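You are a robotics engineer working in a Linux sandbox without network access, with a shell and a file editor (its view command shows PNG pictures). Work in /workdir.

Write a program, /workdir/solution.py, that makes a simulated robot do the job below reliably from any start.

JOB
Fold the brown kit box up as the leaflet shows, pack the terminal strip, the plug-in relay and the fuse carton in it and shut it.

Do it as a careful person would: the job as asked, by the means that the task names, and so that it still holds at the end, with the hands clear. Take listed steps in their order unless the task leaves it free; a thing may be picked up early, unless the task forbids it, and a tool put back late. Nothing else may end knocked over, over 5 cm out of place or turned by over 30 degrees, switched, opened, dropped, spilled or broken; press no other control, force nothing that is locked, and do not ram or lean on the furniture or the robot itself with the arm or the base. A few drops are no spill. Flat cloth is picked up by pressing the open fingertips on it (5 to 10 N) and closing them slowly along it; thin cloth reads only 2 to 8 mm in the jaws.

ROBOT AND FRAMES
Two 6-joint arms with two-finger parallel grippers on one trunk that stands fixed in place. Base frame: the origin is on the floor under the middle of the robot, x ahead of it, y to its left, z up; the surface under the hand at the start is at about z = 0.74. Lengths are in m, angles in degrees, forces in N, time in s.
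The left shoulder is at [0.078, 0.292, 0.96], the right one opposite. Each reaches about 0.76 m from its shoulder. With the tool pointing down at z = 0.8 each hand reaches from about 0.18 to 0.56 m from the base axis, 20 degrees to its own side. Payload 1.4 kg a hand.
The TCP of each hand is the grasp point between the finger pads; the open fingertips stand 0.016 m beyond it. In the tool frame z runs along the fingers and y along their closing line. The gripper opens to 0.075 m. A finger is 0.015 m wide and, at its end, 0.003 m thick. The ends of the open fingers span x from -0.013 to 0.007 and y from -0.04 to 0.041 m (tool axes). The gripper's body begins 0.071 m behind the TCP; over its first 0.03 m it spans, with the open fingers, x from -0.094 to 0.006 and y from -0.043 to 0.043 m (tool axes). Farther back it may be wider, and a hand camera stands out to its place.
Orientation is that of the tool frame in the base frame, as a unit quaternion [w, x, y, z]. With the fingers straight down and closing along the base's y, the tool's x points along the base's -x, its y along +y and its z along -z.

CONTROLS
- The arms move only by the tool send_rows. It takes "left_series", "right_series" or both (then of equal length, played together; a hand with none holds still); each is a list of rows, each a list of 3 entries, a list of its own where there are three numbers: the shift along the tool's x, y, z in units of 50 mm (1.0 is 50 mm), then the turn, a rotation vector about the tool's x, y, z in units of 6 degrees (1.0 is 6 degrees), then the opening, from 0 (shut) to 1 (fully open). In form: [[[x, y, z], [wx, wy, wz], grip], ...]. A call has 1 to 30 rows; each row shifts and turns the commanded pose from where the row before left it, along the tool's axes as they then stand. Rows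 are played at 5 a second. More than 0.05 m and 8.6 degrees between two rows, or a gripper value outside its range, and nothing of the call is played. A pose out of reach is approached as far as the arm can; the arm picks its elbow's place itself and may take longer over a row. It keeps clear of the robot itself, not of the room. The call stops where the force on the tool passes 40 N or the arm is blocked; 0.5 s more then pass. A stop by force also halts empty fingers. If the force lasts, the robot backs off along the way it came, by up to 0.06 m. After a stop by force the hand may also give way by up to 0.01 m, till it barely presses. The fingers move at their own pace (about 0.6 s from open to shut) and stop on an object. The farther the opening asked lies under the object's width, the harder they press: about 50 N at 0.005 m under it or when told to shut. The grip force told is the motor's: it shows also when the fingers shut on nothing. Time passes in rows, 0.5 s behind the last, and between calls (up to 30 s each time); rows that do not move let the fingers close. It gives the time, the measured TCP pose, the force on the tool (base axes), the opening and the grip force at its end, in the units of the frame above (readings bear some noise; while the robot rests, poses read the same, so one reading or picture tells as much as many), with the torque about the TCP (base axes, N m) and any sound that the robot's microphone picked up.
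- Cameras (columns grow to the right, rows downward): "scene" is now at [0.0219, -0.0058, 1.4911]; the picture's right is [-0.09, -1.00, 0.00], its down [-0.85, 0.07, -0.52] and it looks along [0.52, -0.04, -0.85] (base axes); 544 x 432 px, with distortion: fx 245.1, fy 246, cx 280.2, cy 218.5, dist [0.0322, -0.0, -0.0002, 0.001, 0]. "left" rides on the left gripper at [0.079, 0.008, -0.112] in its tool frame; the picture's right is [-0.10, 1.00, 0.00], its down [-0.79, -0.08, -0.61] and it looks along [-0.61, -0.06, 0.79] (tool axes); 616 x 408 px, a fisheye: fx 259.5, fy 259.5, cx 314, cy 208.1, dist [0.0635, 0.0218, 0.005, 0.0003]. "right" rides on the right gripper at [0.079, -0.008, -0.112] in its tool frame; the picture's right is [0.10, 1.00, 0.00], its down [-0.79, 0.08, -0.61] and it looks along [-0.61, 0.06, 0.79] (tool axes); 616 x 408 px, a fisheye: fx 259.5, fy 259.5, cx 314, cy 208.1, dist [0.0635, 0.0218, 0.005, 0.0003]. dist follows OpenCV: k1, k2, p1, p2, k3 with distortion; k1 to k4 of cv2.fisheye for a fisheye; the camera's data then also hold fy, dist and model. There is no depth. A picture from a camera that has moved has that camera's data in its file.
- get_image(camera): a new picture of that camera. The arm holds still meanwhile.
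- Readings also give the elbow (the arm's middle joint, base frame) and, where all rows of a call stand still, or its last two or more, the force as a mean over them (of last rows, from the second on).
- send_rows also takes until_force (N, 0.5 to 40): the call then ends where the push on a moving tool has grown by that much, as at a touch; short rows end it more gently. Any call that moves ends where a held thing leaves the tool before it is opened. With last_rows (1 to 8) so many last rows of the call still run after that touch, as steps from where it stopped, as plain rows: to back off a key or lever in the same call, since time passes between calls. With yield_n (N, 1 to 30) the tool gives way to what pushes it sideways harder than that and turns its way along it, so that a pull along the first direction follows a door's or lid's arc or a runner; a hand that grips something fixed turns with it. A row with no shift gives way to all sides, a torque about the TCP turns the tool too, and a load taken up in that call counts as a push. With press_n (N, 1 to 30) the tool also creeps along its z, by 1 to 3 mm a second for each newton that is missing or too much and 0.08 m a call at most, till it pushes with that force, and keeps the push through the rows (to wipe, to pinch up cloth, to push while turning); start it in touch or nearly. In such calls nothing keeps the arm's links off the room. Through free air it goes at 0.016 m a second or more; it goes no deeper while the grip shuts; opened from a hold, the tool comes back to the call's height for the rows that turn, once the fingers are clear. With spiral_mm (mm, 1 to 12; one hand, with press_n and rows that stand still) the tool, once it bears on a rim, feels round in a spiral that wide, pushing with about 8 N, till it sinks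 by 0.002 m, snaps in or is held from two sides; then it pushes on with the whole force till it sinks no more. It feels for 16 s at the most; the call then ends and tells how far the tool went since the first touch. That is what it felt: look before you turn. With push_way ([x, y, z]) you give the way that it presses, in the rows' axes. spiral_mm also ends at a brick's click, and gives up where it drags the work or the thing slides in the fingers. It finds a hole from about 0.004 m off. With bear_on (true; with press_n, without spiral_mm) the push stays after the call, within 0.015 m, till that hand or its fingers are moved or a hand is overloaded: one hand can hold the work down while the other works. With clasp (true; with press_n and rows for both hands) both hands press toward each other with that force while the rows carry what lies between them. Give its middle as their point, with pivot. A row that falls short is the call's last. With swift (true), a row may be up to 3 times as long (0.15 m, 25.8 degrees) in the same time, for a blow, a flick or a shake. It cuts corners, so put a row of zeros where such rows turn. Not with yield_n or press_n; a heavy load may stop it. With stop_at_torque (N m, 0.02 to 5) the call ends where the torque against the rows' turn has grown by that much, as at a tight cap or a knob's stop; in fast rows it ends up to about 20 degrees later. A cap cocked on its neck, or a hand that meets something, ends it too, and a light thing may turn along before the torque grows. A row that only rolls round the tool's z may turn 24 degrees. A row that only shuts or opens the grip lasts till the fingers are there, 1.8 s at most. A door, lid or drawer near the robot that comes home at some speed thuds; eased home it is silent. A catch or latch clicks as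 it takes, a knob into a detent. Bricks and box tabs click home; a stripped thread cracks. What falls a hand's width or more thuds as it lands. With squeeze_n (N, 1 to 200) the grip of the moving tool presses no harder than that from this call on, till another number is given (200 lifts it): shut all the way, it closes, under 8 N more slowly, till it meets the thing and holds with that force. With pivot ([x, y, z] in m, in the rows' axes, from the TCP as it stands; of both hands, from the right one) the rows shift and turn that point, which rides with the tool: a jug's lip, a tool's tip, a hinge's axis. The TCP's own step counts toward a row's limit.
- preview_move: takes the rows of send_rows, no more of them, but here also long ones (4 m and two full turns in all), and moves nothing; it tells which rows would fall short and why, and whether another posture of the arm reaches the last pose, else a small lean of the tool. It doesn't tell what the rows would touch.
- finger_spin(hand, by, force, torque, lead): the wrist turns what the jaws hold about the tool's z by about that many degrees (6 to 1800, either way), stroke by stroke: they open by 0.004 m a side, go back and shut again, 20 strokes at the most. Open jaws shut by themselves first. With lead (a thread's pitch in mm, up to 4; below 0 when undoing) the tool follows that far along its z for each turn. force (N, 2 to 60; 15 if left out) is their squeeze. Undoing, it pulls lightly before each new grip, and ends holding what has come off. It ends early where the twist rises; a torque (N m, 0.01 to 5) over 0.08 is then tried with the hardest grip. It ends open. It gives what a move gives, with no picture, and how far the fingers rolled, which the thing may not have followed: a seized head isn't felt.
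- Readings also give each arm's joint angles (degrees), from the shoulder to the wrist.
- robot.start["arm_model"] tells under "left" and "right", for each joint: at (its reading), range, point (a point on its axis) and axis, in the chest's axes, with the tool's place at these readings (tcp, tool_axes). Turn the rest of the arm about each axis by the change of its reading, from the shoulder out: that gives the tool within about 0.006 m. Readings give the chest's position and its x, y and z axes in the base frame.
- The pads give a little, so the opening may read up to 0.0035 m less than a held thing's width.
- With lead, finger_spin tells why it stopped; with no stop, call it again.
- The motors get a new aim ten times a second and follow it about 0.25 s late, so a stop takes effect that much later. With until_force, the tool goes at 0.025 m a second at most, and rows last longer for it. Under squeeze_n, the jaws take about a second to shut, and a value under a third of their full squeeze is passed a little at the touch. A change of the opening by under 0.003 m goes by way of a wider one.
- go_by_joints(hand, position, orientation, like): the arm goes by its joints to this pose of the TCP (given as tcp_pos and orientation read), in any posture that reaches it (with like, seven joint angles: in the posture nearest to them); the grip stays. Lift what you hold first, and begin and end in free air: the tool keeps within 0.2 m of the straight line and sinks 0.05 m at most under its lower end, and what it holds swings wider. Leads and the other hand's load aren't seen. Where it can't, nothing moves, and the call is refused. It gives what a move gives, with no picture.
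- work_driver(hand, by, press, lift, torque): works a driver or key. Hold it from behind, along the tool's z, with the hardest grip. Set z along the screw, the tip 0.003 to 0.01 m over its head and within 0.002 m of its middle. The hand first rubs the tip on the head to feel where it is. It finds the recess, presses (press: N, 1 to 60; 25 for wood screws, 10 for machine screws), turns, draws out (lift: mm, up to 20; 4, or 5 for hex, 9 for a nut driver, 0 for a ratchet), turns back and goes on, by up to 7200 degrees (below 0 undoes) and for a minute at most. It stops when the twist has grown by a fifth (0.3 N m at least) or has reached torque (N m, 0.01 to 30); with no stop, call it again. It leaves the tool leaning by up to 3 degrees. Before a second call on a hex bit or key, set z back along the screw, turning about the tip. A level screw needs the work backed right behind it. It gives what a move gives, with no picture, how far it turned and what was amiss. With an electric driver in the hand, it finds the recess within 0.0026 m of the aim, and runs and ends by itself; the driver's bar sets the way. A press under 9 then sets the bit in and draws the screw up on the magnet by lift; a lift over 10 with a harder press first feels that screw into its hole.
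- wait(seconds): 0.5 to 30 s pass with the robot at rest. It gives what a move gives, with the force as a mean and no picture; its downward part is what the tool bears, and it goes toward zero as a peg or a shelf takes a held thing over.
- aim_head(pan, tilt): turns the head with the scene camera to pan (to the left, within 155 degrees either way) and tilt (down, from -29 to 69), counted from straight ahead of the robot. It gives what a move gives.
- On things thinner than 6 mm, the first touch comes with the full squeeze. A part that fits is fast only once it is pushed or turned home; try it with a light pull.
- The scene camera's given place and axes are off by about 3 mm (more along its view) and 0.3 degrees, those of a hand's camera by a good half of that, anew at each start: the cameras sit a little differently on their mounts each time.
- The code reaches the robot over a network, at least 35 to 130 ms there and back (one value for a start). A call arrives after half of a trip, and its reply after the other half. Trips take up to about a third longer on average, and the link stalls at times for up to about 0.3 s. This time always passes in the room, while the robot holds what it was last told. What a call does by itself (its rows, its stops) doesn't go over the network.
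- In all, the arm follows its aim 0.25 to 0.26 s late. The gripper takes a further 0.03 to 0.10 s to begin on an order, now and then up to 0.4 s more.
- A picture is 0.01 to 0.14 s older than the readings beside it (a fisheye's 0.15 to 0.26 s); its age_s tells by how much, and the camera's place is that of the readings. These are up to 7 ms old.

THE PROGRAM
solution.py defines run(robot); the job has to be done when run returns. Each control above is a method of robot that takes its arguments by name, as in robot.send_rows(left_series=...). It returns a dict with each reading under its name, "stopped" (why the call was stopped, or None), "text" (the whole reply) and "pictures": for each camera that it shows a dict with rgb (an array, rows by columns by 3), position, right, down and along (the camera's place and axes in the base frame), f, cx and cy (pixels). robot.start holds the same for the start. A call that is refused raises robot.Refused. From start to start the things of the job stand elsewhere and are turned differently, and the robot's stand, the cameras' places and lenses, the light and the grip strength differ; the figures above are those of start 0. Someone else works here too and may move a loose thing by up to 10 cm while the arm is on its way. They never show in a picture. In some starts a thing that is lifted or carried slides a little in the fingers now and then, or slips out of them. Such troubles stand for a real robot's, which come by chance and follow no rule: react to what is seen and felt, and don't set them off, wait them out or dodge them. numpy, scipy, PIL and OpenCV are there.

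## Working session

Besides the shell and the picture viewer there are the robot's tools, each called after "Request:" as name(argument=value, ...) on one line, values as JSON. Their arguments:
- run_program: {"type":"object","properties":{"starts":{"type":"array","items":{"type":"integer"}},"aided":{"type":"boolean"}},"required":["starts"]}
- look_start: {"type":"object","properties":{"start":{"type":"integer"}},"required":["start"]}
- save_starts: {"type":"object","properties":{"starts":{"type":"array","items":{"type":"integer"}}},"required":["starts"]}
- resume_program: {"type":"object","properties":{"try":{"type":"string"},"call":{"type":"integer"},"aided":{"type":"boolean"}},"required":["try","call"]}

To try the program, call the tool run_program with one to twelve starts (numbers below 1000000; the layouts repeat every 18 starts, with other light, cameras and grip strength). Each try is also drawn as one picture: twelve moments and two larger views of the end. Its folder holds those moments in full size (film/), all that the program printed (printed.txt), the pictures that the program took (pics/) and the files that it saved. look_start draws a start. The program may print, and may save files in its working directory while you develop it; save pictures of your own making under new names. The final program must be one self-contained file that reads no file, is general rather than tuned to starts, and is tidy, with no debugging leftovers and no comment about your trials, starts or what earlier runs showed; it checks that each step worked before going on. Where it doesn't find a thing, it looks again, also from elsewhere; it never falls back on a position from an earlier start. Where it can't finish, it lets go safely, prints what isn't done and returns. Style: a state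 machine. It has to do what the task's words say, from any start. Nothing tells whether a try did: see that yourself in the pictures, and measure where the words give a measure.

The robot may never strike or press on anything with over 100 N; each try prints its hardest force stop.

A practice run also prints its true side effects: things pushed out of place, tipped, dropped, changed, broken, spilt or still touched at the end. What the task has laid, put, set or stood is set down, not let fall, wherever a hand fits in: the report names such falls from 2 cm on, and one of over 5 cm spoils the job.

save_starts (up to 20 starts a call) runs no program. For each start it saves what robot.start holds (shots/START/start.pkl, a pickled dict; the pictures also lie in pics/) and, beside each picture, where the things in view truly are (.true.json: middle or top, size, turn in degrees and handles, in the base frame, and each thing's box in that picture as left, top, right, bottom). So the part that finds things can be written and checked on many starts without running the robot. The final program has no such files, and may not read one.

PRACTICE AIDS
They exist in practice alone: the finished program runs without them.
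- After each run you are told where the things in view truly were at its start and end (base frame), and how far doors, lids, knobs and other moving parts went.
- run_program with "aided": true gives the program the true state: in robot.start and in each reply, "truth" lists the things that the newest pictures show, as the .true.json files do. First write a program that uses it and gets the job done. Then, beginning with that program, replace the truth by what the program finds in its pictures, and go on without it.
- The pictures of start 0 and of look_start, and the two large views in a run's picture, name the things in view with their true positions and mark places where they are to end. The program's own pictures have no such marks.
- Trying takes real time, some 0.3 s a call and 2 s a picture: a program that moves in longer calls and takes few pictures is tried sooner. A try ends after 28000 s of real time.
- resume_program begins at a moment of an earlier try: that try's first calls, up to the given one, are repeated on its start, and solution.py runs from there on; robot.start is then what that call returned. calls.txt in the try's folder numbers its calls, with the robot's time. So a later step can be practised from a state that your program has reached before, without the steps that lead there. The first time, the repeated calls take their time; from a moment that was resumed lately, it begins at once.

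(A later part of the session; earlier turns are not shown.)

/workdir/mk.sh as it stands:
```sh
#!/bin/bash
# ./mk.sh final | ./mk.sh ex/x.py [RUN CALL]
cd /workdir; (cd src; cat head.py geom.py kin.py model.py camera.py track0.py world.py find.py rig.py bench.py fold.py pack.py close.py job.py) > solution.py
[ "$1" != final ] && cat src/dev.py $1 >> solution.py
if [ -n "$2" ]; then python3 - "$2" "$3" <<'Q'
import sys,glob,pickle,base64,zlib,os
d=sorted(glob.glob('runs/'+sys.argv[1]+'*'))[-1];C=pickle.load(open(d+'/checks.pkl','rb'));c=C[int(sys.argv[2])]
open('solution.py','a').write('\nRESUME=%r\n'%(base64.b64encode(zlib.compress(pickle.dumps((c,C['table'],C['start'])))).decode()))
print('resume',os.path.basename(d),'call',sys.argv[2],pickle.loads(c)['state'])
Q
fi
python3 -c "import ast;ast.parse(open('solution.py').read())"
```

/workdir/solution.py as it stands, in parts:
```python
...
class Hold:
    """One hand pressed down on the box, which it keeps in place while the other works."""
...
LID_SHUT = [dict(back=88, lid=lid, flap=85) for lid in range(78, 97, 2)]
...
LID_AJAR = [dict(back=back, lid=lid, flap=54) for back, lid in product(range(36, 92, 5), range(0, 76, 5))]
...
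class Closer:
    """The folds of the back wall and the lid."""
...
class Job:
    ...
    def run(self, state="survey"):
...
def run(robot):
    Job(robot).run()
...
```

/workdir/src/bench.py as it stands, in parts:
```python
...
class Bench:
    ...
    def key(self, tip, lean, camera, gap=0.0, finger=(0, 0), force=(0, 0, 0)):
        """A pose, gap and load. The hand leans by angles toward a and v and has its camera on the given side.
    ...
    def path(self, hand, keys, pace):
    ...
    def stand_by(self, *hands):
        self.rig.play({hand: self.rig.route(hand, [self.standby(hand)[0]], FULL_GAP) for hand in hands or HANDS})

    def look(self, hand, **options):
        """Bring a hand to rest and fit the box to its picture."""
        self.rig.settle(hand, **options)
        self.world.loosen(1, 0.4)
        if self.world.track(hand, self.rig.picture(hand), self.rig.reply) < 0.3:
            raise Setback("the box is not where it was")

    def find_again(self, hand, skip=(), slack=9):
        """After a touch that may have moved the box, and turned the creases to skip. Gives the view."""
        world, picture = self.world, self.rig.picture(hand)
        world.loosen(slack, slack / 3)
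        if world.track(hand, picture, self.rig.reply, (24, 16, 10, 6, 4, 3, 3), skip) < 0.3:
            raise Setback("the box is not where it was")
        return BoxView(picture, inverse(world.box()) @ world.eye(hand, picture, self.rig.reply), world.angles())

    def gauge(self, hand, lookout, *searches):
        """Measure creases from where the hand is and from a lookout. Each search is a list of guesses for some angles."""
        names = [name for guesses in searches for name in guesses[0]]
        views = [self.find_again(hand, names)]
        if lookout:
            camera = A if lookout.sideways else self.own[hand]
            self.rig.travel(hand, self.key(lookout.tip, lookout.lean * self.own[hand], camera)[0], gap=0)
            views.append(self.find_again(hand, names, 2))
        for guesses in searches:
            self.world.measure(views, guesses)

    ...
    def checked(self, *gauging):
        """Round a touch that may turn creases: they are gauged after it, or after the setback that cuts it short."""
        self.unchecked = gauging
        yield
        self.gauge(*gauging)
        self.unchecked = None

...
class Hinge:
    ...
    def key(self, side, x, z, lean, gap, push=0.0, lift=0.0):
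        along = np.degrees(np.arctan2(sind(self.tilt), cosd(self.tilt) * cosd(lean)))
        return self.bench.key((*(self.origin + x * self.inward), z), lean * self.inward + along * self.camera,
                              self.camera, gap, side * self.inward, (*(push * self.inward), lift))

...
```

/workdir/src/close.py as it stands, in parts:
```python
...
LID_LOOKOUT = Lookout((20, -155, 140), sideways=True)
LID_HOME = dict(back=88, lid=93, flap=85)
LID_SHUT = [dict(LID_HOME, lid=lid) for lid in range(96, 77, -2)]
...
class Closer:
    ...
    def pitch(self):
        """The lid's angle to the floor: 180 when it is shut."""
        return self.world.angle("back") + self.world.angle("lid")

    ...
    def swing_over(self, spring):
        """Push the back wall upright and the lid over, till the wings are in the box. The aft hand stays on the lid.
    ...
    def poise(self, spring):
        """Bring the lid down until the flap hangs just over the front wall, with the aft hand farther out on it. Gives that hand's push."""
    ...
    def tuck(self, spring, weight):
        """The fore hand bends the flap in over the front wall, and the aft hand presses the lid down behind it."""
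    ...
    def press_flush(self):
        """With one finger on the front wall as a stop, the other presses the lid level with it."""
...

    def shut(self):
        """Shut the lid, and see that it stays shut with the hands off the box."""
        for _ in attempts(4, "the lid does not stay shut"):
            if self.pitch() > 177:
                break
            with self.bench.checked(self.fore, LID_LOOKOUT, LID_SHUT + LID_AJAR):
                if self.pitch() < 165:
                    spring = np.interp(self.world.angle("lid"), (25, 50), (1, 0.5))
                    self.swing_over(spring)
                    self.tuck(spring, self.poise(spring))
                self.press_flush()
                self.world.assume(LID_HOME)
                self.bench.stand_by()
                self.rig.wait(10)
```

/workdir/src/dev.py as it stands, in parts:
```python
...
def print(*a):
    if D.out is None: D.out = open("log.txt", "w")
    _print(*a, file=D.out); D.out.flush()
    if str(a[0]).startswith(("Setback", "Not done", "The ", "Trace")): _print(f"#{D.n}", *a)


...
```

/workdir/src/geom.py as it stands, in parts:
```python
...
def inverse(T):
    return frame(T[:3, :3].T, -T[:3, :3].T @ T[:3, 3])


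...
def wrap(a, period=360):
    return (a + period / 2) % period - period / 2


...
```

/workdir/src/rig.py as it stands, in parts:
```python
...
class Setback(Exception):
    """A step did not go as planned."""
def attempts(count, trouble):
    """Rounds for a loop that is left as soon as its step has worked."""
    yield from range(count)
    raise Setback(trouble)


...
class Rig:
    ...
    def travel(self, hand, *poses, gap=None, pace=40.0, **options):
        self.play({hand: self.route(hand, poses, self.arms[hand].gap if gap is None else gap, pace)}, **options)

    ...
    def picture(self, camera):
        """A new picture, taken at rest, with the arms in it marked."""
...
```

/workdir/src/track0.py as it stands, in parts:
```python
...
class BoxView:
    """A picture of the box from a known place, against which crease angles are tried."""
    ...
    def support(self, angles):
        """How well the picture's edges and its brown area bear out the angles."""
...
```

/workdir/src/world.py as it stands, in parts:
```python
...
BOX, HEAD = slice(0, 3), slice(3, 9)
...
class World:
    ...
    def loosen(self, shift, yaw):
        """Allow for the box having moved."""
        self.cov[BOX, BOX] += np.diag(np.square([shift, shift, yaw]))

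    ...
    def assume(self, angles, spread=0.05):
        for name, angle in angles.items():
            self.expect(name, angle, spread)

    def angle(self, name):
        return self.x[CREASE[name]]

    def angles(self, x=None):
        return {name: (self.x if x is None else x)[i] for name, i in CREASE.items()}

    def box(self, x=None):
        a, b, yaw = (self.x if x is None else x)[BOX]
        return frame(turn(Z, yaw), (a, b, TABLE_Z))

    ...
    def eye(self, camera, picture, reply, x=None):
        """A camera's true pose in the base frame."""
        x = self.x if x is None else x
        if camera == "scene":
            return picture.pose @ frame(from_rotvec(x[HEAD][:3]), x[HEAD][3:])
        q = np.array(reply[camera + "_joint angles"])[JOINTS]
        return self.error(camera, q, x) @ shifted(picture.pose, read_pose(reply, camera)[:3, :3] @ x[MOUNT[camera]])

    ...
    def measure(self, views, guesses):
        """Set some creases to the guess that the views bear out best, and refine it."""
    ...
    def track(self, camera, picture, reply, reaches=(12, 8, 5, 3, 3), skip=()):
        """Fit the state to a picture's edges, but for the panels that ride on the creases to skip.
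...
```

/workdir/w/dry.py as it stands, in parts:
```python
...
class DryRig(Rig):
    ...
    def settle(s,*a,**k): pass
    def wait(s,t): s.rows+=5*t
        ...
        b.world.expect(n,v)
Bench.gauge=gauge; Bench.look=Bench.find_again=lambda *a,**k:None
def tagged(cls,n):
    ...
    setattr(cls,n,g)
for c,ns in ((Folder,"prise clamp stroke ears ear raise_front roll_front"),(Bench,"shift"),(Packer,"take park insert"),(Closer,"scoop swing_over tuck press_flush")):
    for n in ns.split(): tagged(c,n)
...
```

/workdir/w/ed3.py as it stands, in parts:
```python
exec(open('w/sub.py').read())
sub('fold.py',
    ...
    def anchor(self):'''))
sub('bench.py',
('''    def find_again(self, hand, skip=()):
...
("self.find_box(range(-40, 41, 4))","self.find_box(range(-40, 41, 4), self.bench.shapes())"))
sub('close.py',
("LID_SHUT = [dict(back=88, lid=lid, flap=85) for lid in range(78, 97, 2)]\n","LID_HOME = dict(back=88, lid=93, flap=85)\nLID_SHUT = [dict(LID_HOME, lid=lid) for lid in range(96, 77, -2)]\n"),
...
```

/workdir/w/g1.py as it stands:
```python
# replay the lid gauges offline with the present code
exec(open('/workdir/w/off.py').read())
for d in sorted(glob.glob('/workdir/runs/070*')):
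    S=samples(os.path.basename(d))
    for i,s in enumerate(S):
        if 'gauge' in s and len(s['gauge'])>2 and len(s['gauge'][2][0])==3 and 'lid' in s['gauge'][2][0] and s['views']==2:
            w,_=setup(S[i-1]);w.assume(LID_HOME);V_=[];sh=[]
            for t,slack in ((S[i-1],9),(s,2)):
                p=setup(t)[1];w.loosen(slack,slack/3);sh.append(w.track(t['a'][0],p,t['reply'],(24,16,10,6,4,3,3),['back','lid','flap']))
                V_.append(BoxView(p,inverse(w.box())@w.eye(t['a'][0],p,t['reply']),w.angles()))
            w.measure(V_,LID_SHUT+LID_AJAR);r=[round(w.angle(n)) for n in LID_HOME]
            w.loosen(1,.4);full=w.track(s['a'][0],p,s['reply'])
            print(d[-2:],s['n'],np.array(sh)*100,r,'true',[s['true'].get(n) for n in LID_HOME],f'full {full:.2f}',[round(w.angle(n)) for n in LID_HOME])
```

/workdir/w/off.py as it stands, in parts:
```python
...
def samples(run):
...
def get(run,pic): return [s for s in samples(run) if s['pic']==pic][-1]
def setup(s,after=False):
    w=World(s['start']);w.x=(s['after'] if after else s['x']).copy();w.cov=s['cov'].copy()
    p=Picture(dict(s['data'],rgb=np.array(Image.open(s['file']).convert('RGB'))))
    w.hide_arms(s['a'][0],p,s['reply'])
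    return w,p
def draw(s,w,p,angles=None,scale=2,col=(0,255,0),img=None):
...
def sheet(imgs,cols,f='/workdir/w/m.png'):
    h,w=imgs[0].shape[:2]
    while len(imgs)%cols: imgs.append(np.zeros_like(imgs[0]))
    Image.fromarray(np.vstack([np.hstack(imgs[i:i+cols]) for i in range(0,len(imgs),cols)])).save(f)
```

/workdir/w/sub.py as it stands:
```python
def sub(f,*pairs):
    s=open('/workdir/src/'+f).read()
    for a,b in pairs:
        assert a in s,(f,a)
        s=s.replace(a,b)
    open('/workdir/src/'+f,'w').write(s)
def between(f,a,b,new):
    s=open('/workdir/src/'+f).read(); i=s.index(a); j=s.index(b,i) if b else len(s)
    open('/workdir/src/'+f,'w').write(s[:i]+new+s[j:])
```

```bash
cd /workdir && cat > w/g2.py <<'E'
exec(open('/workdir/w/off.py').read())
imgs=[]
for d in sorted(glob.glob('/workdir/runs/070*')):
    S=samples(os.path.basename(d))
    for i,s in enumerate(S):
        if 'gauge' in s and len(s['gauge'])>2 and len(s['gauge'][2][0])==3 and 'lid' in s['gauge'][2][0] and s['views']==2:
            out=[]
            b=[t for t in s['truth'] if t['name']=='brown kit box'][0]
            for skip in (['back','lid','flap'],[]):
                w,_=setup(S[i-1]);w.assume(LID_HOME);V_=[];sh=[];P=[]
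                for t,slack in ((S[i-1],9),(s,2)):
                    p=setup(t)[1];w.loosen(slack,slack/3);sh.append(w.track(t['a'][0],p,t['reply'],(24,16,10,6,4,3,3),skip))
                    V_.append(BoxView(p,inverse(w.box())@w.eye(t['a'][0],p,t['reply']),w.angles()))
                    if d[-2:] in sys.argv[1:] and skip: imgs.append(draw(t,w,p,None,1.3))
                sup=[sum(v.support({**w.angles(),**LID_HOME,'lid':l}) for v in V_) for l in (96,93,90,87,84,81,78)]
                w.measure(V_,LID_SHUT+LID_AJAR);r=[round(w.angle(n)) for n in LID_HOME]
                e=w.x[BOX]-[b['centre'][0]*1000,b['centre'][1]*1000,b['yaw']];e[2]=wrap(e[2])
                out.append(f"{np.round(np.array(sh)*100)} {r} e{np.round(e)} {np.round(sup)}")
            print(d[-2:],s['n'],'true',[s['true'].get(n) for n in LID_HOME],*out,sep='\n   ' if 0 else ' | ')
if imgs: sheet(imgs,2)
E
timeout 550 python3 w/g2.py 22 31
```

```text
18 | 965 | true | [None, 92.6, 87.1] | [93. 59.] [91, 88, 79] e[ -9. -10.  -1.] [328. 330. 329. 319. 317. 304. 268.] | [96. 94.] [88, 92, 77] e[-8. -2. -0.] [421. 434. 438. 422. 419. 410. 370.]
19 | 955 | true | [None, 53.1, 46.9] | [100.  88.] [47, 60, 43] e[-5.  6.  0.] [241. 244. 265. 259. 248. 235. 191.] | [52. 57.] [47, 60, 42] e[-4.  5.  0.] [240. 242. 262. 255. 247. 233. 190.]
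19 | 1018 | true | [None, 125.1, 59.0] | [86. 55.] [88, 88, 84] e[-6.  1.  0.] [387. 388. 417. 405. 403. 400. 341.] | [91. 45.] [88, 88, 84] e[-6.  2.  0.] [388. 391. 421. 410. 409. 407. 346.]
21 | 1000 | true | [None, 91.6, 87.8] | [89. 93.] [88, 82, 88] e[-7. -1.  0.] [445. 452. 465. 451. 443. 443. 408.] | [96. 81.] [88, 82, 88] e[-7. -1.  0.] [450. 455. 473. 454. 446. 444. 408.]
22 | 918 | true | [None, 94.1, 85.6] | [97. 86.] [88, 84, 81] e[ 6. -0. -0.] [373. 375. 378. 364. 391. 359. 333.] | [96. 97.] [88, 94, 83] e[ 5. -2. -0.] [424. 433. 408. 400. 423. 387. 356.]
24 | 806 | true | [None, 94.9, 84.8] | [88. 67.] [84, 90, 88] e[6. 5. 1.] [400. 403. 414. 397. 411. 390. 362.] | [93. 91.] [88, 94, 85] e[6. 7. 1.] [445. 452. 438. 431. 440. 418. 385.]
26 | 931 | true | [None, 93.0, 86.6] | [92. 90.] [88, 84, 88] e[-8.  5.  0.] [447. 449. 466. 452. 468. 445. 407.] | [95. 96.] [88, 92, 77] e[-9.  6.  0.] [475. 485. 487. 471. 480. 459. 411.]
29 | 1089 | true | [None, 94.8, 84.9] | [89. 79.] [88, 84, 82] e[-9.  2. -0.] [411. 415. 414. 399. 421. 393. 364.] | [95. 94.] [88, 94, 85] e[-8.  3. -0.] [456. 457. 437. 430. 447. 416. 386.]
30 | 889 | true | [None, 51.9, 38.8] | [96. 91.] [48, 52, 44] e[-9. -5. -2.] [258. 262. 276. 271. 262. 258. 206.] | [62. 60.] [48, 52, 42] e[-9. -6. -2.] [260. 264. 279. 273. 264. 257. 208.]
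30 | 950 | true | [None, 126.2, 67.0] | [96. 69.] [88, 86, 81] e[-13.  -7.  -0.] [361. 363. 388. 403. 377. 377. 325.] | [91. 43.] [88, 86, 82] e[-13.  -7.  -1.] [388. 394. 423. 427. 412. 411. 361.]
31 | 920 | true | [None, 94.5, 83.7] | [90. 81.] [88, 84, 86] e[ 12. -11.  -1.] [371. 374. 385. 372. 400. 363. 327.] | [94. 93.] [88, 84, 88] e[11. -9. -1.] [415. 421. 413. 405. 431. 390. 349.]
33 | 959 | true | [None, 94.1, 85.6] | [96. 88.] [88, 84, 88] e[-4. -2.  0.] [445. 448. 462. 446. 479. 440. 398.] | [98. 95.] [88, 84, 87] e[-3. -1.  0.] [480. 488. 484. 472. 499. 462. 413.]
34 | 1317 | true | [None, 24.9, 50.9] | [98. 98.] [46, 27, 46] e[-15.  21.   2.] [372. 372. 396. 373. 362. 355. 315.] | [72. 78.] [44, 28, 46] e[-15.  22.   2.] [377. 378. 402. 377. 366. 359. 318.]
34 | 1367 | true | [None, 27.6, 50.8] | [67. 42.] [53, 25, 62] e[-19. -14.   2.] [199. 202. 196. 193. 170. 166. 161.] | [40. 44.] [48, 26, 46] e[-23.  -2.   3.] [235. 236. 227. 228. 210. 207. 211.]
34 | 1398 | true | [2.8, 22.3, 60.1] | [95. 79.] [44, 24, 62] e[-25.  26.   2.] [290. 298. 324. 314. 304. 301. 261.] | [59. 56.] [44, 24, 56] e[-25.  26.   2.] [289. 297. 323. 312. 304. 300. 261.]
34 | 1425 | true | [3.3, 22.9, 60.0] | [97. 93.] [44, 26, 60] e[-25.  27.   2.] [296. 304. 327. 317. 308. 301. 261.] | [59. 63.] [42, 26, 62] e[-25.  27.   2.] [296. 304. 328. 318. 309. 301. 261.]
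35 | 1012 | true | [None, 94.0, 85.7] | [85. 85.] [88, 84, 83] e[ -1. -15.  -3.] [407. 408. 408. 393. 414. 387. 356.] | [91. 97.] [88, 94, 85] e[ -0. -16.  -3.] [448. 453. 428. 423. 439. 410. 379.]
```

View /workdir/w/m.png

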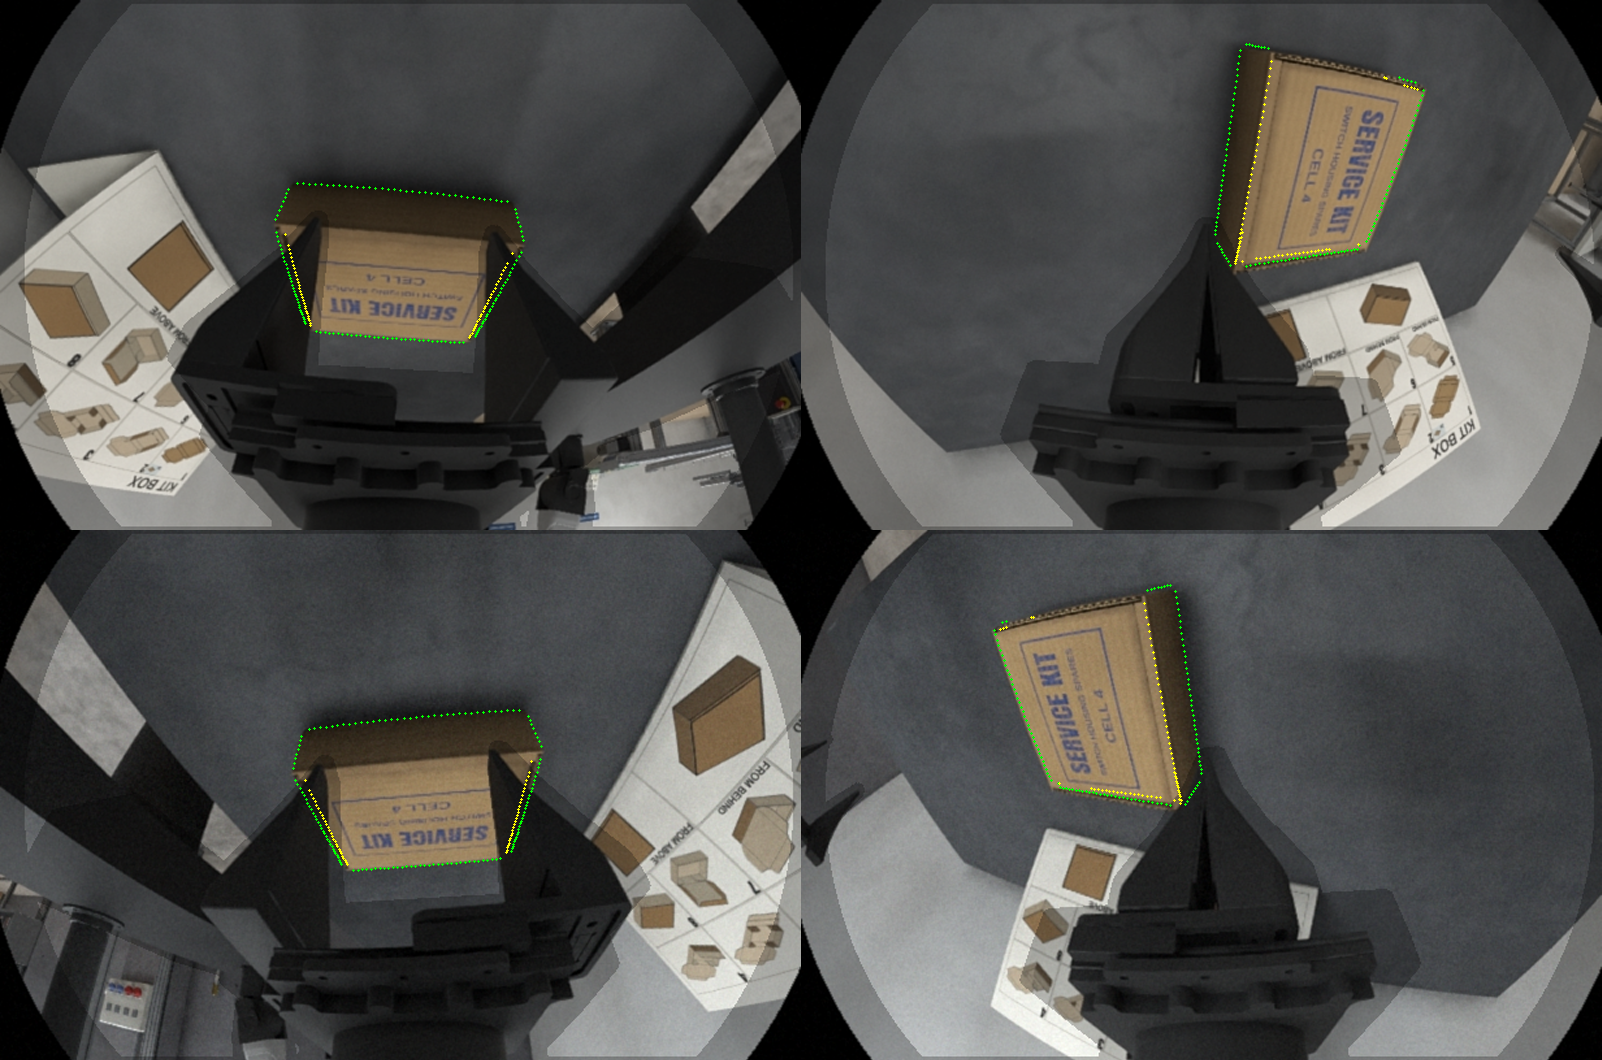

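```bash
cd /workdir && cat > w/ed4.py <<'E'
exec(open('w/sub.py').read())
sub('bench.py',('''        """Bring a hand to rest and fit the box to its picture."""
        self.rig.settle(hand, **options)
        self.world.loosen(1, 0.4)
        if self.world.track(hand, self.rig.picture(hand), self.rig.reply) < 0.3:
            raise Setback("the box is not where it was")
''','''        """Bring a hand to rest and fit the box to its picture. Gives the share of the box's edges that are where they should be."""
        self.rig.settle(hand, **options)
        self.world.loosen(1, 0.4)
        share = self.world.track(hand, self.rig.picture(hand), self.rig.reply)
        if share < 0.3:
            raise Setback("the box is not where it was")
        return share
'''))
sub('close.py',('''            if self.pitch() > 177:
                break
            with self.bench.checked(self.fore, LID_LOOKOUT, LID_SHUT + LID_AJAR):
                if self.pitch() < 165:
''','''            with self.bench.checked(self.fore, LID_LOOKOUT, LID_SHUT + LID_AJAR):
                if self.pitch() < TUCKED:
'''),('''                self.rig.wait(10)
''','''                self.rig.wait(10)
            if self.pitch() > TUCKED:
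                self.world.assume(LID_HOME)
                if self.bench.look(self.fore) > 0.7:
                    break
'''),('''LID_HOME = dict''','''TUCKED = 158  # the lid's pitch from which on its flap is behind the front wall
LID_HOME = dict'''))
E
python3 w/ed4.py; sed -i 's/w.loosen(1,.4);full/w.assume(LID_HOME);w.loosen(1,.4);full/' w/g1.py; sed -i 's/"scoop swing_over tuck press_flush"/"scoop swing_over poise tuck press_flush"/; s/Bench.look=Bench.find_again=lambda \*a,\*\*k:None/Bench.look=Bench.find_again=lambda *a,**k:1/' w/dry.py; (timeout 500 python3 w/g1.py > w/g1.txt &) ; timeout 500 python3 w/dry.py "[0,4]"; sleep 20; cat w/g1.txt
```

```text
0 [ 431.   54. -157.] outer 430.0 [array([384., 279.]), array([653., 136.]), array([ 504., -406.])]
   parked fuse carton [ 400 -460]
   parked terminal strip [400 360]
   parked plug-in relay [400 480]
   poise  x401 hands 62 [25. 23. 71.]
   time 881.0
4 [350.  92. -26.] outer 408.0 [array([462., 495.]), array([303., 435.]), array([ 379., -280.])]
   parked terminal strip [400 500]
   parked fuse carton [ 400 -360]
   shift  x334 hands 61 [ 3. -8.  4.]
   poise  x415 hands 62 [-25.  23.  71.]
   time 854.8
18 965 [92.9 59.3] [91, 88, 79] true [None, 92.6, 87.1] full 0.55 [88, 93, 85]
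19 955 [100.   87.8] [47, 60, 43] true [None, 53.1, 46.9] full 0.56 [88, 93, 85]
19 1018 [86.2 55.3] [88, 88, 84] true [None, 125.1, 59.0] full 0.45 [88, 93, 85]
21 1000 [89.2 92.7] [88, 82, 88] true [None, 91.6, 87.8] full 0.80 [88, 93, 85]
22 918 [96.6 86.4] [88, 84, 81] true [None, 94.1, 85.6] full 0.97 [88, 93, 85]
24 806 [88.3 67.4] [84, 90, 88] true [None, 94.9, 84.8] full 0.91 [88, 93, 85]
26 931 [91.8 89.8] [88, 84, 88] true [None, 93.0, 86.6] full 0.96 [88, 93, 85]
29 1089 [88.5 79.3] [88, 84, 82] true [None, 94.8, 84.9] full 0.95 [88, 93, 85]
30 889 [95.6 91.3] [48, 52, 44] true [None, 51.9, 38.8] full 0.60 [88, 93, 85]
30 950 [96.4 69.4] [88, 86, 81] true [None, 126.2, 67.0] full 0.57 [88, 93, 85]
31 920 [89.8 80.7] [88, 84, 86] true [None, 94.5, 83.7] full 0.92 [88, 93, 85]
33 959 [96.5 88. ] [88, 84, 88] true [None, 94.1, 85.6] full 0.95 [88, 93, 85]
34 1317 [97.7 98.3] [46, 27, 46] true [None, 24.9, 50.9] full 0.78 [88, 93, 85]
34 1367 [67.2 42.5] [53, 25, 62] true [None, 27.6, 50.8] full 0.27 [88, 93, 85]
34 1398 [94.9 79.1] [44, 24, 62] true [2.8, 22.3, 60.1] full 0.63 [88, 93, 85]
34 1425 [96.6 93. ] [44, 26, 60] true [3.3, 22.9, 60.0] full 0.64 [88, 93, 85]
35 1012 [85.5 85.3] [88, 84, 83] true [None, 94.0, 85.7] full 0.96 [88, 93, 85]
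```

```bash
cd /workdir && sed -i "s/w.assume(LID_HOME);w.loosen(1,.4);full/w.assume(LID_HOME);w.loosen(9,3);w.track(s['a'][0],p,s['reply'],(24,16,10,6,4,3,3));w.loosen(1,.4);full/" w/g1.py; timeout 500 python3 w/g1.py
```

```text
18 965 [92.9 59.3] [91, 88, 79] true [None, 92.6, 87.1] full 0.50 [88, 93, 85]
19 955 [100.   87.8] [47, 60, 43] true [None, 53.1, 46.9] full 0.56 [88, 93, 85]
19 1018 [86.2 55.3] [88, 88, 84] true [None, 125.1, 59.0] full 0.54 [88, 93, 85]
21 1000 [89.2 92.7] [88, 82, 88] true [None, 91.6, 87.8] full 0.81 [88, 93, 85]
22 918 [96.6 86.4] [88, 84, 81] true [None, 94.1, 85.6] full 0.97 [88, 93, 85]
24 806 [88.3 67.4] [84, 90, 88] true [None, 94.9, 84.8] full 0.91 [88, 93, 85]
26 931 [91.8 89.8] [88, 84, 88] true [None, 93.0, 86.6] full 0.96 [88, 93, 85]
29 1089 [88.5 79.3] [88, 84, 82] true [None, 94.8, 84.9] full 0.94 [88, 93, 85]
30 889 [95.6 91.3] [48, 52, 44] true [None, 51.9, 38.8] full 0.60 [88, 93, 85]
30 950 [96.4 69.4] [88, 86, 81] true [None, 126.2, 67.0] full 0.61 [88, 93, 85]
31 920 [89.8 80.7] [88, 84, 86] true [None, 94.5, 83.7] full 0.92 [88, 93, 85]
33 959 [96.5 88. ] [88, 84, 88] true [None, 94.1, 85.6] full 0.95 [88, 93, 85]
34 1317 [97.7 98.3] [46, 27, 46] true [None, 24.9, 50.9] full 0.78 [88, 93, 85]
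34 1367 [67.2 42.5] [53, 25, 62] true [None, 27.6, 50.8] full 0.42 [88, 93, 85]
34 1398 [94.9 79.1] [44, 24, 62] true [2.8, 22.3, 60.1] full 0.63 [88, 93, 85]
34 1425 [96.6 93. ] [44, 26, 60] true [3.3, 22.9, 60.0] full 0.64 [88, 93, 85]
35 1012 [85.5 85.3] [88, 84, 83] true [None, 94.0, 85.7] full 0.97 [88, 93, 85]
```

```bash
cd /workdir && cat > w/ed5.py <<'E'
exec(open('w/sub.py').read())
sub('bench.py',('''            camera = A if lookout.sideways else self.own[hand]
            self.rig.travel(hand, self.key(lookout.tip, lookout.lean * self.own[hand], camera)[0], gap=0)
            views.append''','''            self.visit(hand, lookout)
            views.append'''),
('''    def gauge(self, hand, lookout, *searches):''','''    def visit(self, hand, lookout):
        camera = A if lookout.sideways else self.own[hand]
        self.rig.travel(hand, self.key(lookout.tip, lookout.lean * self.own[hand], camera)[0], gap=0)

    def gauge(self, hand, lookout, *searches):'''))
between('close.py','    def shut(self):',None,'''    def looks_shut(self):
        """Whether the box has the edges of a shut one, after a while with the hands off it."""
        bench = self.bench
        self.world.assume(LID_HOME)
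        bench.stand_by()
        self.rig.wait(10)
        bench.find_again(self.fore)
        bench.visit(self.fore, LID_LOOKOUT)
        share = bench.look(self.fore)
        bench.stand_by(self.fore)
        return share > 0.7

    def shut(self):
        for _ in attempts(4, "the lid does not stay shut"):
            with self.bench.checked(self.fore, LID_LOOKOUT, LID_SHUT + LID_AJAR):
                if self.pitch() < TUCKED:
                    spring = np.interp(self.world.angle("lid"), (25, 50), (1, 0.5))
                    self.swing_over(spring)
                    self.tuck(spring, self.poise(spring))
                self.press_flush()
                flush = self.looks_shut()
            if flush and self.pitch() > TUCKED:
                break


''')
E
python3 w/ed5.py; tail -n 36 src/close.py; cat ex/a2.py; timeout 300 python3 w/dry.py "[1]"
```

```text
        bench, hand = self.bench, self.fore
        key = lambda z, push=0: bench.key((10, -78, z), -8 * V, A, 16, -V, -push * Z)
        bench.go(hand, key(85))
        self.rig.settle(hand)
        bench.go(hand, key(66), key(58, 3), key(51, 10), pace=3, rest=2)
        self.rig.wait(5)
        if self.rig.arms[self.aft].load[:3].any():
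            off = self.on_lid(90, 88, 62)
            bench.go(self.aft, off, moved(off, -70 * off[0][:3, 2]))
        bench.go(hand, key(52), key(70), key(110), pace=8)

    def looks_shut(self):
        """Whether the box has the edges of a shut one, after a while with the hands off it."""
        bench = self.bench
        self.world.assume(LID_HOME)
        bench.stand_by()
        self.rig.wait(10)
        bench.find_again(self.fore)
        bench.visit(self.fore, LID_LOOKOUT)
        share = bench.look(self.fore)
        bench.stand_by(self.fore)
        return share > 0.7

    def shut(self):
        for _ in attempts(4, "the lid does not stay shut"):
            with self.bench.checked(self.fore, LID_LOOKOUT, LID_SHUT + LID_AJAR):
                if self.pitch() < TUCKED:
                    spring = np.interp(self.world.angle("lid"), (25, 50), (1, 0.5))
                    self.swing_over(spring)
                    self.tuck(spring, self.poise(spring))
                self.press_flush()
                flush = self.looks_shut()
            if flush and self.pitch() > TUCKED:
                break


FIX=8
1 [ 376.   73. -179.] outer 408.0 [array([473., 290.]), array([428., 355.]), array([ 400., -413.])]
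   parked fuse carton [ 400 -460]
   parked terminal strip [320 360]
   poise  x415 hands 62 [25. 23. 71.]
   time 838.8
```

```bash
cd /workdir && for d in runs/070*; do echo $d; grep -B1 FIXED $d/log.txt | grep -v '^--' | cut -c1-170; done; python3 - <<'E'
import json,glob
for s in range(18):
    for f in glob.glob(f'/workdir/shots/{s}/pics/*scene*.true.json'):
        for t in json.load(open(f))['things']:
            if t['name']=='brown kit box': print(s,t['centre'],t['yaw'])
E
```

```text
runs/070_start18
  #318 p50 gauge l 0.85 box 445,50,-178 err [-5.8 -3.6  0.6] s+ 85(+0) fe+ -4(-9)!!
   FIXED fe+
  #965 p145 gauge l 0.85 box 407,61,180 err [ -2.7 -25.5  -0.2] lid 93(-15)!! flap 87(-41)!!
   FIXED lid
   FIXED flap
runs/070_start19
  #429 p72 gauge r 0.86 box 378,47,179 err [-5.9  2.1 -0.8] be+ 94(-15)!!
   FIXED be+
  #955 p147 gauge l 0.88 box 417,22,-180 err [-6.1  3.6  0.1] lid 53(-38)!! flap 47(+8)!!
   FIXED lid
  #969 p149 gauge l 0.75 box 417,22,-180 err [-8.4  2.9 -0.3] lid 97(-76)!! flap 82(-28)!! be+ 89(+6)!! be- 89(+2)
   FIXED lid
   FIXED flap
  #1001 p151 gauge l 0.00 box 412,-123,-180 err [  2.8 144.6  -0.1] back 38(+53)!! lid 125(-55)!! be+ 172(-78)!! w+ 109(-14)!! be- 172(-81)!! w- 108(-16)!!
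   FIXED back
   FIXED lid
   FIXED be+
   FIXED w+
   FIXED be-
   FIXED w-
  #1018 p154 gauge l 0.74 box 412,-123,-180 err [-5.7  2.9  0.2] lid 125(-37)!! flap 59(+22)!!
   FIXED lid
   FIXED flap
runs/070_start21
  #359 p60 gauge l 0.76 box 421,52,176 err [-3.5  2.   0.7] s+ 84(-0) fe+ -0(-13)!!
   FIXED fe+
  #1000 p155 gauge l 0.96 box 414,53,175 err [-8.2 -1.7 -0.1] lid 92(-10)!! flap 88(-0) s+ 89(+0) s- 89(+0)
   FIXED lid
runs/070_start22
  #174 p31 gauge r 0.88 box 402,-53,-2 err [ 4.8  2.7 -0.5] s+ 84(+3) fe+ -1(-12)!!
   FIXED fe+
runs/070_start24
  #356 p62 gauge l 0.90 box 367,48,178 err [5.2 1.5 1.5] top 6(+5) inner 8(-8)!!
   FIXED inner
  #389 p66 gauge l 0.87 box 367,48,178 err [4.4 2.4 0.9] front 52(-2) top 8(+11)!! inner 12(-8)!!
   FIXED top
  #421 p70 gauge l 0.67 box 367,49,178 err [7.9 6.4 1. ] front 89(+3) top 82(-10)!! inner 97(+3) s+ 89(-2) fe+ 90(-2) fe- 90(-3)
   FIXED top
  #579 p100 gauge r 0.91 box 403,50,179 err [8.6 7.2 0.3] top 82(-3) flap 13(-10)!!
   FIXED flap
runs/070_start26
  #272 p46 gauge l 0.59 box 445,48,-177 err [-11.1   2.4   0.9] s+ 84(+1) fe+ 1(-14)!!
   FIXED fe+
  #313 p53 gauge l 0.65 box 387,49,-180 err [-10.9   1.3   1. ] be+ 1(-14)!! fe- 87(+0)
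   FIXED be+
  #374 p63 gauge r 0.65 box 386,50,180 err [-8.2  0.9 -0.2] be+ 95(-17)!!
   FIXED be+
  #700 p122 gauge r 0.57 box 413,44,179 err [-7.3  4.3  0.5] flap 17(-8)!!
   FIXED flap
runs/070_start29
  #304 p50 gauge l 0.80 box 426,33,178 err [-7.7  6.8  0.4] s+ 83(-1) fe+ 0(-14)!!
   FIXED fe+
  #554 p90 gauge l 0.36 box 377,39,179 err [-7.2 29.9 -0.2] top 56(-6)!! inner 56(+9)!! be+ 94(-4)
   FIXED inner
  #584 p94 gauge l 0.77 box 378,40,179 err [-10.4   6.1  -0.4] front 52(+4) top 56(-15)!! inner 56(+7)!! be+ 94(-3)
   FIXED top
  #921 p151 gauge l 0.80 box 427,71,178 err [-11.9   1.1  -1. ] back 44(-8)!! lid 5(+10)!!
   FIXED lid
runs/070_start30
  #889 p146 gauge l 0.92 box 417,36,-179 err [-9.6 -7.7 -1.7] lid 52(-31)!! flap 39(+17)!!
   FIXED lid
   FIXED flap
  #903 p148 gauge l 0.64 box 417,34,-178 err [-11.6  -9.4  -0.7] lid 104(-96)!! flap 107(-68)!! be+ 106(-14)!! be- 113(-24)!!
   FIXED lid
   FIXED flap
   FIXED be+
   FIXED be-
  #933 p150 gauge l 0.19 box 416,-77,-178 err [-8.  84.  -0.8] back 34(+57)!! lid 126(-49)!! flap 67(+39)!! w+ 106(-11)!! be- 172(-59)!! w- 106(-13)!!
   FIXED back
   FIXED lid
   FIXED flap
   FIXED w+
   FIXED be-
   FIXED w-
  #950 p153 gauge l 0.86 box 416,-77,-178 err [-13.2  -6.7  -0.9] lid 126(-40)!! flap 67(+11)!!
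   FIXED lid
   FIXED flap
runs/070_start31
  #691 p110 gauge r 0.90 box 409,54,178 err [13.9 -8.2 -1. ] flap 14(-9)!!
   FIXED flap
runs/070_start33
  #793 p129 gauge l 0.88 box 416,58,179 err [-5.1 -3.4 -1. ] back 42(-8)!! lid -0(+10)!!
   FIXED lid
runs/070_start34
  #553 p89 gauge l 0.83 box 433,27,178 err [-15.9  19.7   1.6] s+ 83(-4) fe+ 1(-14)!!
   FIXED fe+
  #572 p92 gauge l 0.82 box 446,27,176 err [-16.7  19.5   1.3] fe+ 0(-13)!! fe- -11(-1)
   FIXED fe+
  #606 p98 gauge l 0.87 box 426,34,176 err [-16.8  19.6   1.5] fe+ -4(-9)!!
   FIXED fe+
  #785 p127 gauge l 0.63 box 405,14,179 err [-16.6  24.9   1.2] top 4(+8)!! inner 4(-4) fe- 78(+9)!!
   FIXED fe-
  #819 p131 gauge l 0.60 box 405,14,179 err [-18.6  21.5  -0.1] front 50(-3) top 10(+9)!! inner 9(-5) s- 83(+5)!! fe- 87(-9)!!
   FIXED top
   FIXED fe-
  #1288 p197 gauge l 0.30 box 427,40,177 err [-29.5  19.7   1.9] back 91(-0) lid 48(-40)!!
   FIXED lid
  #1302 p199 gauge l 0.15 box 430,55,175 err [  9.9 -78.4 -24.4] back 47(+44)!! lid 25(+23)!!
   FIXED back
   FIXED lid
  #1348 p205 gauge l 0.31 box 443,107,176 err [-30.6 -61.1   4.2] top 88(-8)!! inner 92(+7)!! back 61(+29)!! lid 30(-9)!!
   FIXED back
   FIXED lid
  #1367 p208 gauge l 0.51 box 443,107,176 err [-20.6   4.3   2.3] top 88(-8)!! inner 92(+7)!! lid 28(-18)!! flap 51(+5)
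   FIXED lid
  #1381 p210 gauge l 0.36 box 440,219,177 err [ -29.1 -113.9    3.3] top 88(-8)!! inner 92(+7)!! back 1(+89)!! lid 22(+24)!! flap 86(-31)!!
   FIXED back
   FIXED lid
   FIXED flap
  #1398 p213 gauge l 0.88 box 440,220,177 err [-25.5  26.4   1.6] top 88(-8)!! inner 92(+7)!! back 3(+32)!! lid 22(-23)!! flap 60(-14)!!
   FIXED back
   FIXED lid
   FIXED flap
  #1425 p217 gauge l 0.92 box 436,220,178 err [-25.8  26.9   2. ] top 87(-7)!! inner 92(+7)!! back 3(+33)!! lid 23(-23)!! flap 60(-14)!!
   FIXED back
   FIXED lid
   FIXED flap
runs/070_start35
  #440 p67 gauge l 0.80 box 387,-46,2 err [-1.3 -7.6 -1.6] be- 95(-8)!!
   FIXED be-
  #542 p81 gauge r 0.59 box 387,-48,2 err [ -0.8 -13.5  -2. ] front 90(+1) top 82(-10)!! inner 97(+1) fe+ 90(-3) fe- 90(-3)
   FIXED top
0 [0.431, 0.054, 0.741] -157.0
1 [0.376, 0.073, 0.741] -179.0
2 [0.471, 0.077, 0.741] -179.0
3 [0.358, 0.101, 0.741] 148.0
4 [0.35, 0.092, 0.741] -26.0
5 [0.315, 0.063, 0.741] 149.0
6 [0.375, 0.141, 0.741] 149.0
7 [0.297, 0.098, 0.741] -180.0
8 [0.494, 0.1, 0.741] -172.0
9 [0.349, -0.072, 0.741] -150.0
10 [0.315, 0.099, 0.741] 170.0
11 [0.444, 0.134, 0.741] -179.0
12 [0.313, -0.006, 0.741] 157.0
13 [0.357, 0.029, 0.741] -148.0
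14 [0.471, -0.021, 0.741] 178.0
15 [0.407, 0.043, 0.741] -146.0
16 [0.354, 0.147, 0.741] -175.0
17 [0.474, -0.143, 0.741] -25.0
```

```bash
cd /workdir && cat > ex/a4.py <<'E'
def main(job, state):
    b = [t for t in job.rig.robot.start["truth"] if t["name"] == "brown kit box"][0]["centre"]
    near = lambda x, y: abs(b[0] - x) < 0.004 and abs(b[1] - y) < 0.004
    kind = 1 if near(0.471, 0.077) or near(0.349, -0.072) else 2 if near(0.471, -0.021) else 3 if near(0.315, 0.063) else 0
    print("inject", kind)
    tuck, poise, brace, shove = Closer.tuck, Closer.poise, Hold.brace, Closer.shove

    def bad_tuck(self, *a):
        Closer.tuck = tuck
        Closer.shove = lambda s, v, z, *r: shove(s, v, z + 14, *r)
        try: tuck(self, *a)
        finally: Closer.shove = shove

    def bad_poise(self, *a):
        Closer.poise = poise
        raise Setback("injected")

    def bad_brace(self, push):
        if push == 0.5:
            Hold.brace = brace
            raise Setback("injected")
        brace(self, push)

    if kind == 1: Closer.tuck = bad_tuck
    if kind == 2: Closer.poise = bad_poise
    if kind == 3: Hold.brace = bad_brace
    job.run(state)
E
./mk.sh ex/a4.py && python3 -m pyflakes solution.py 2>/dev/null | head; rm -rf old/src_071; cp -r src old/src_071
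```

```text
(no output)
```

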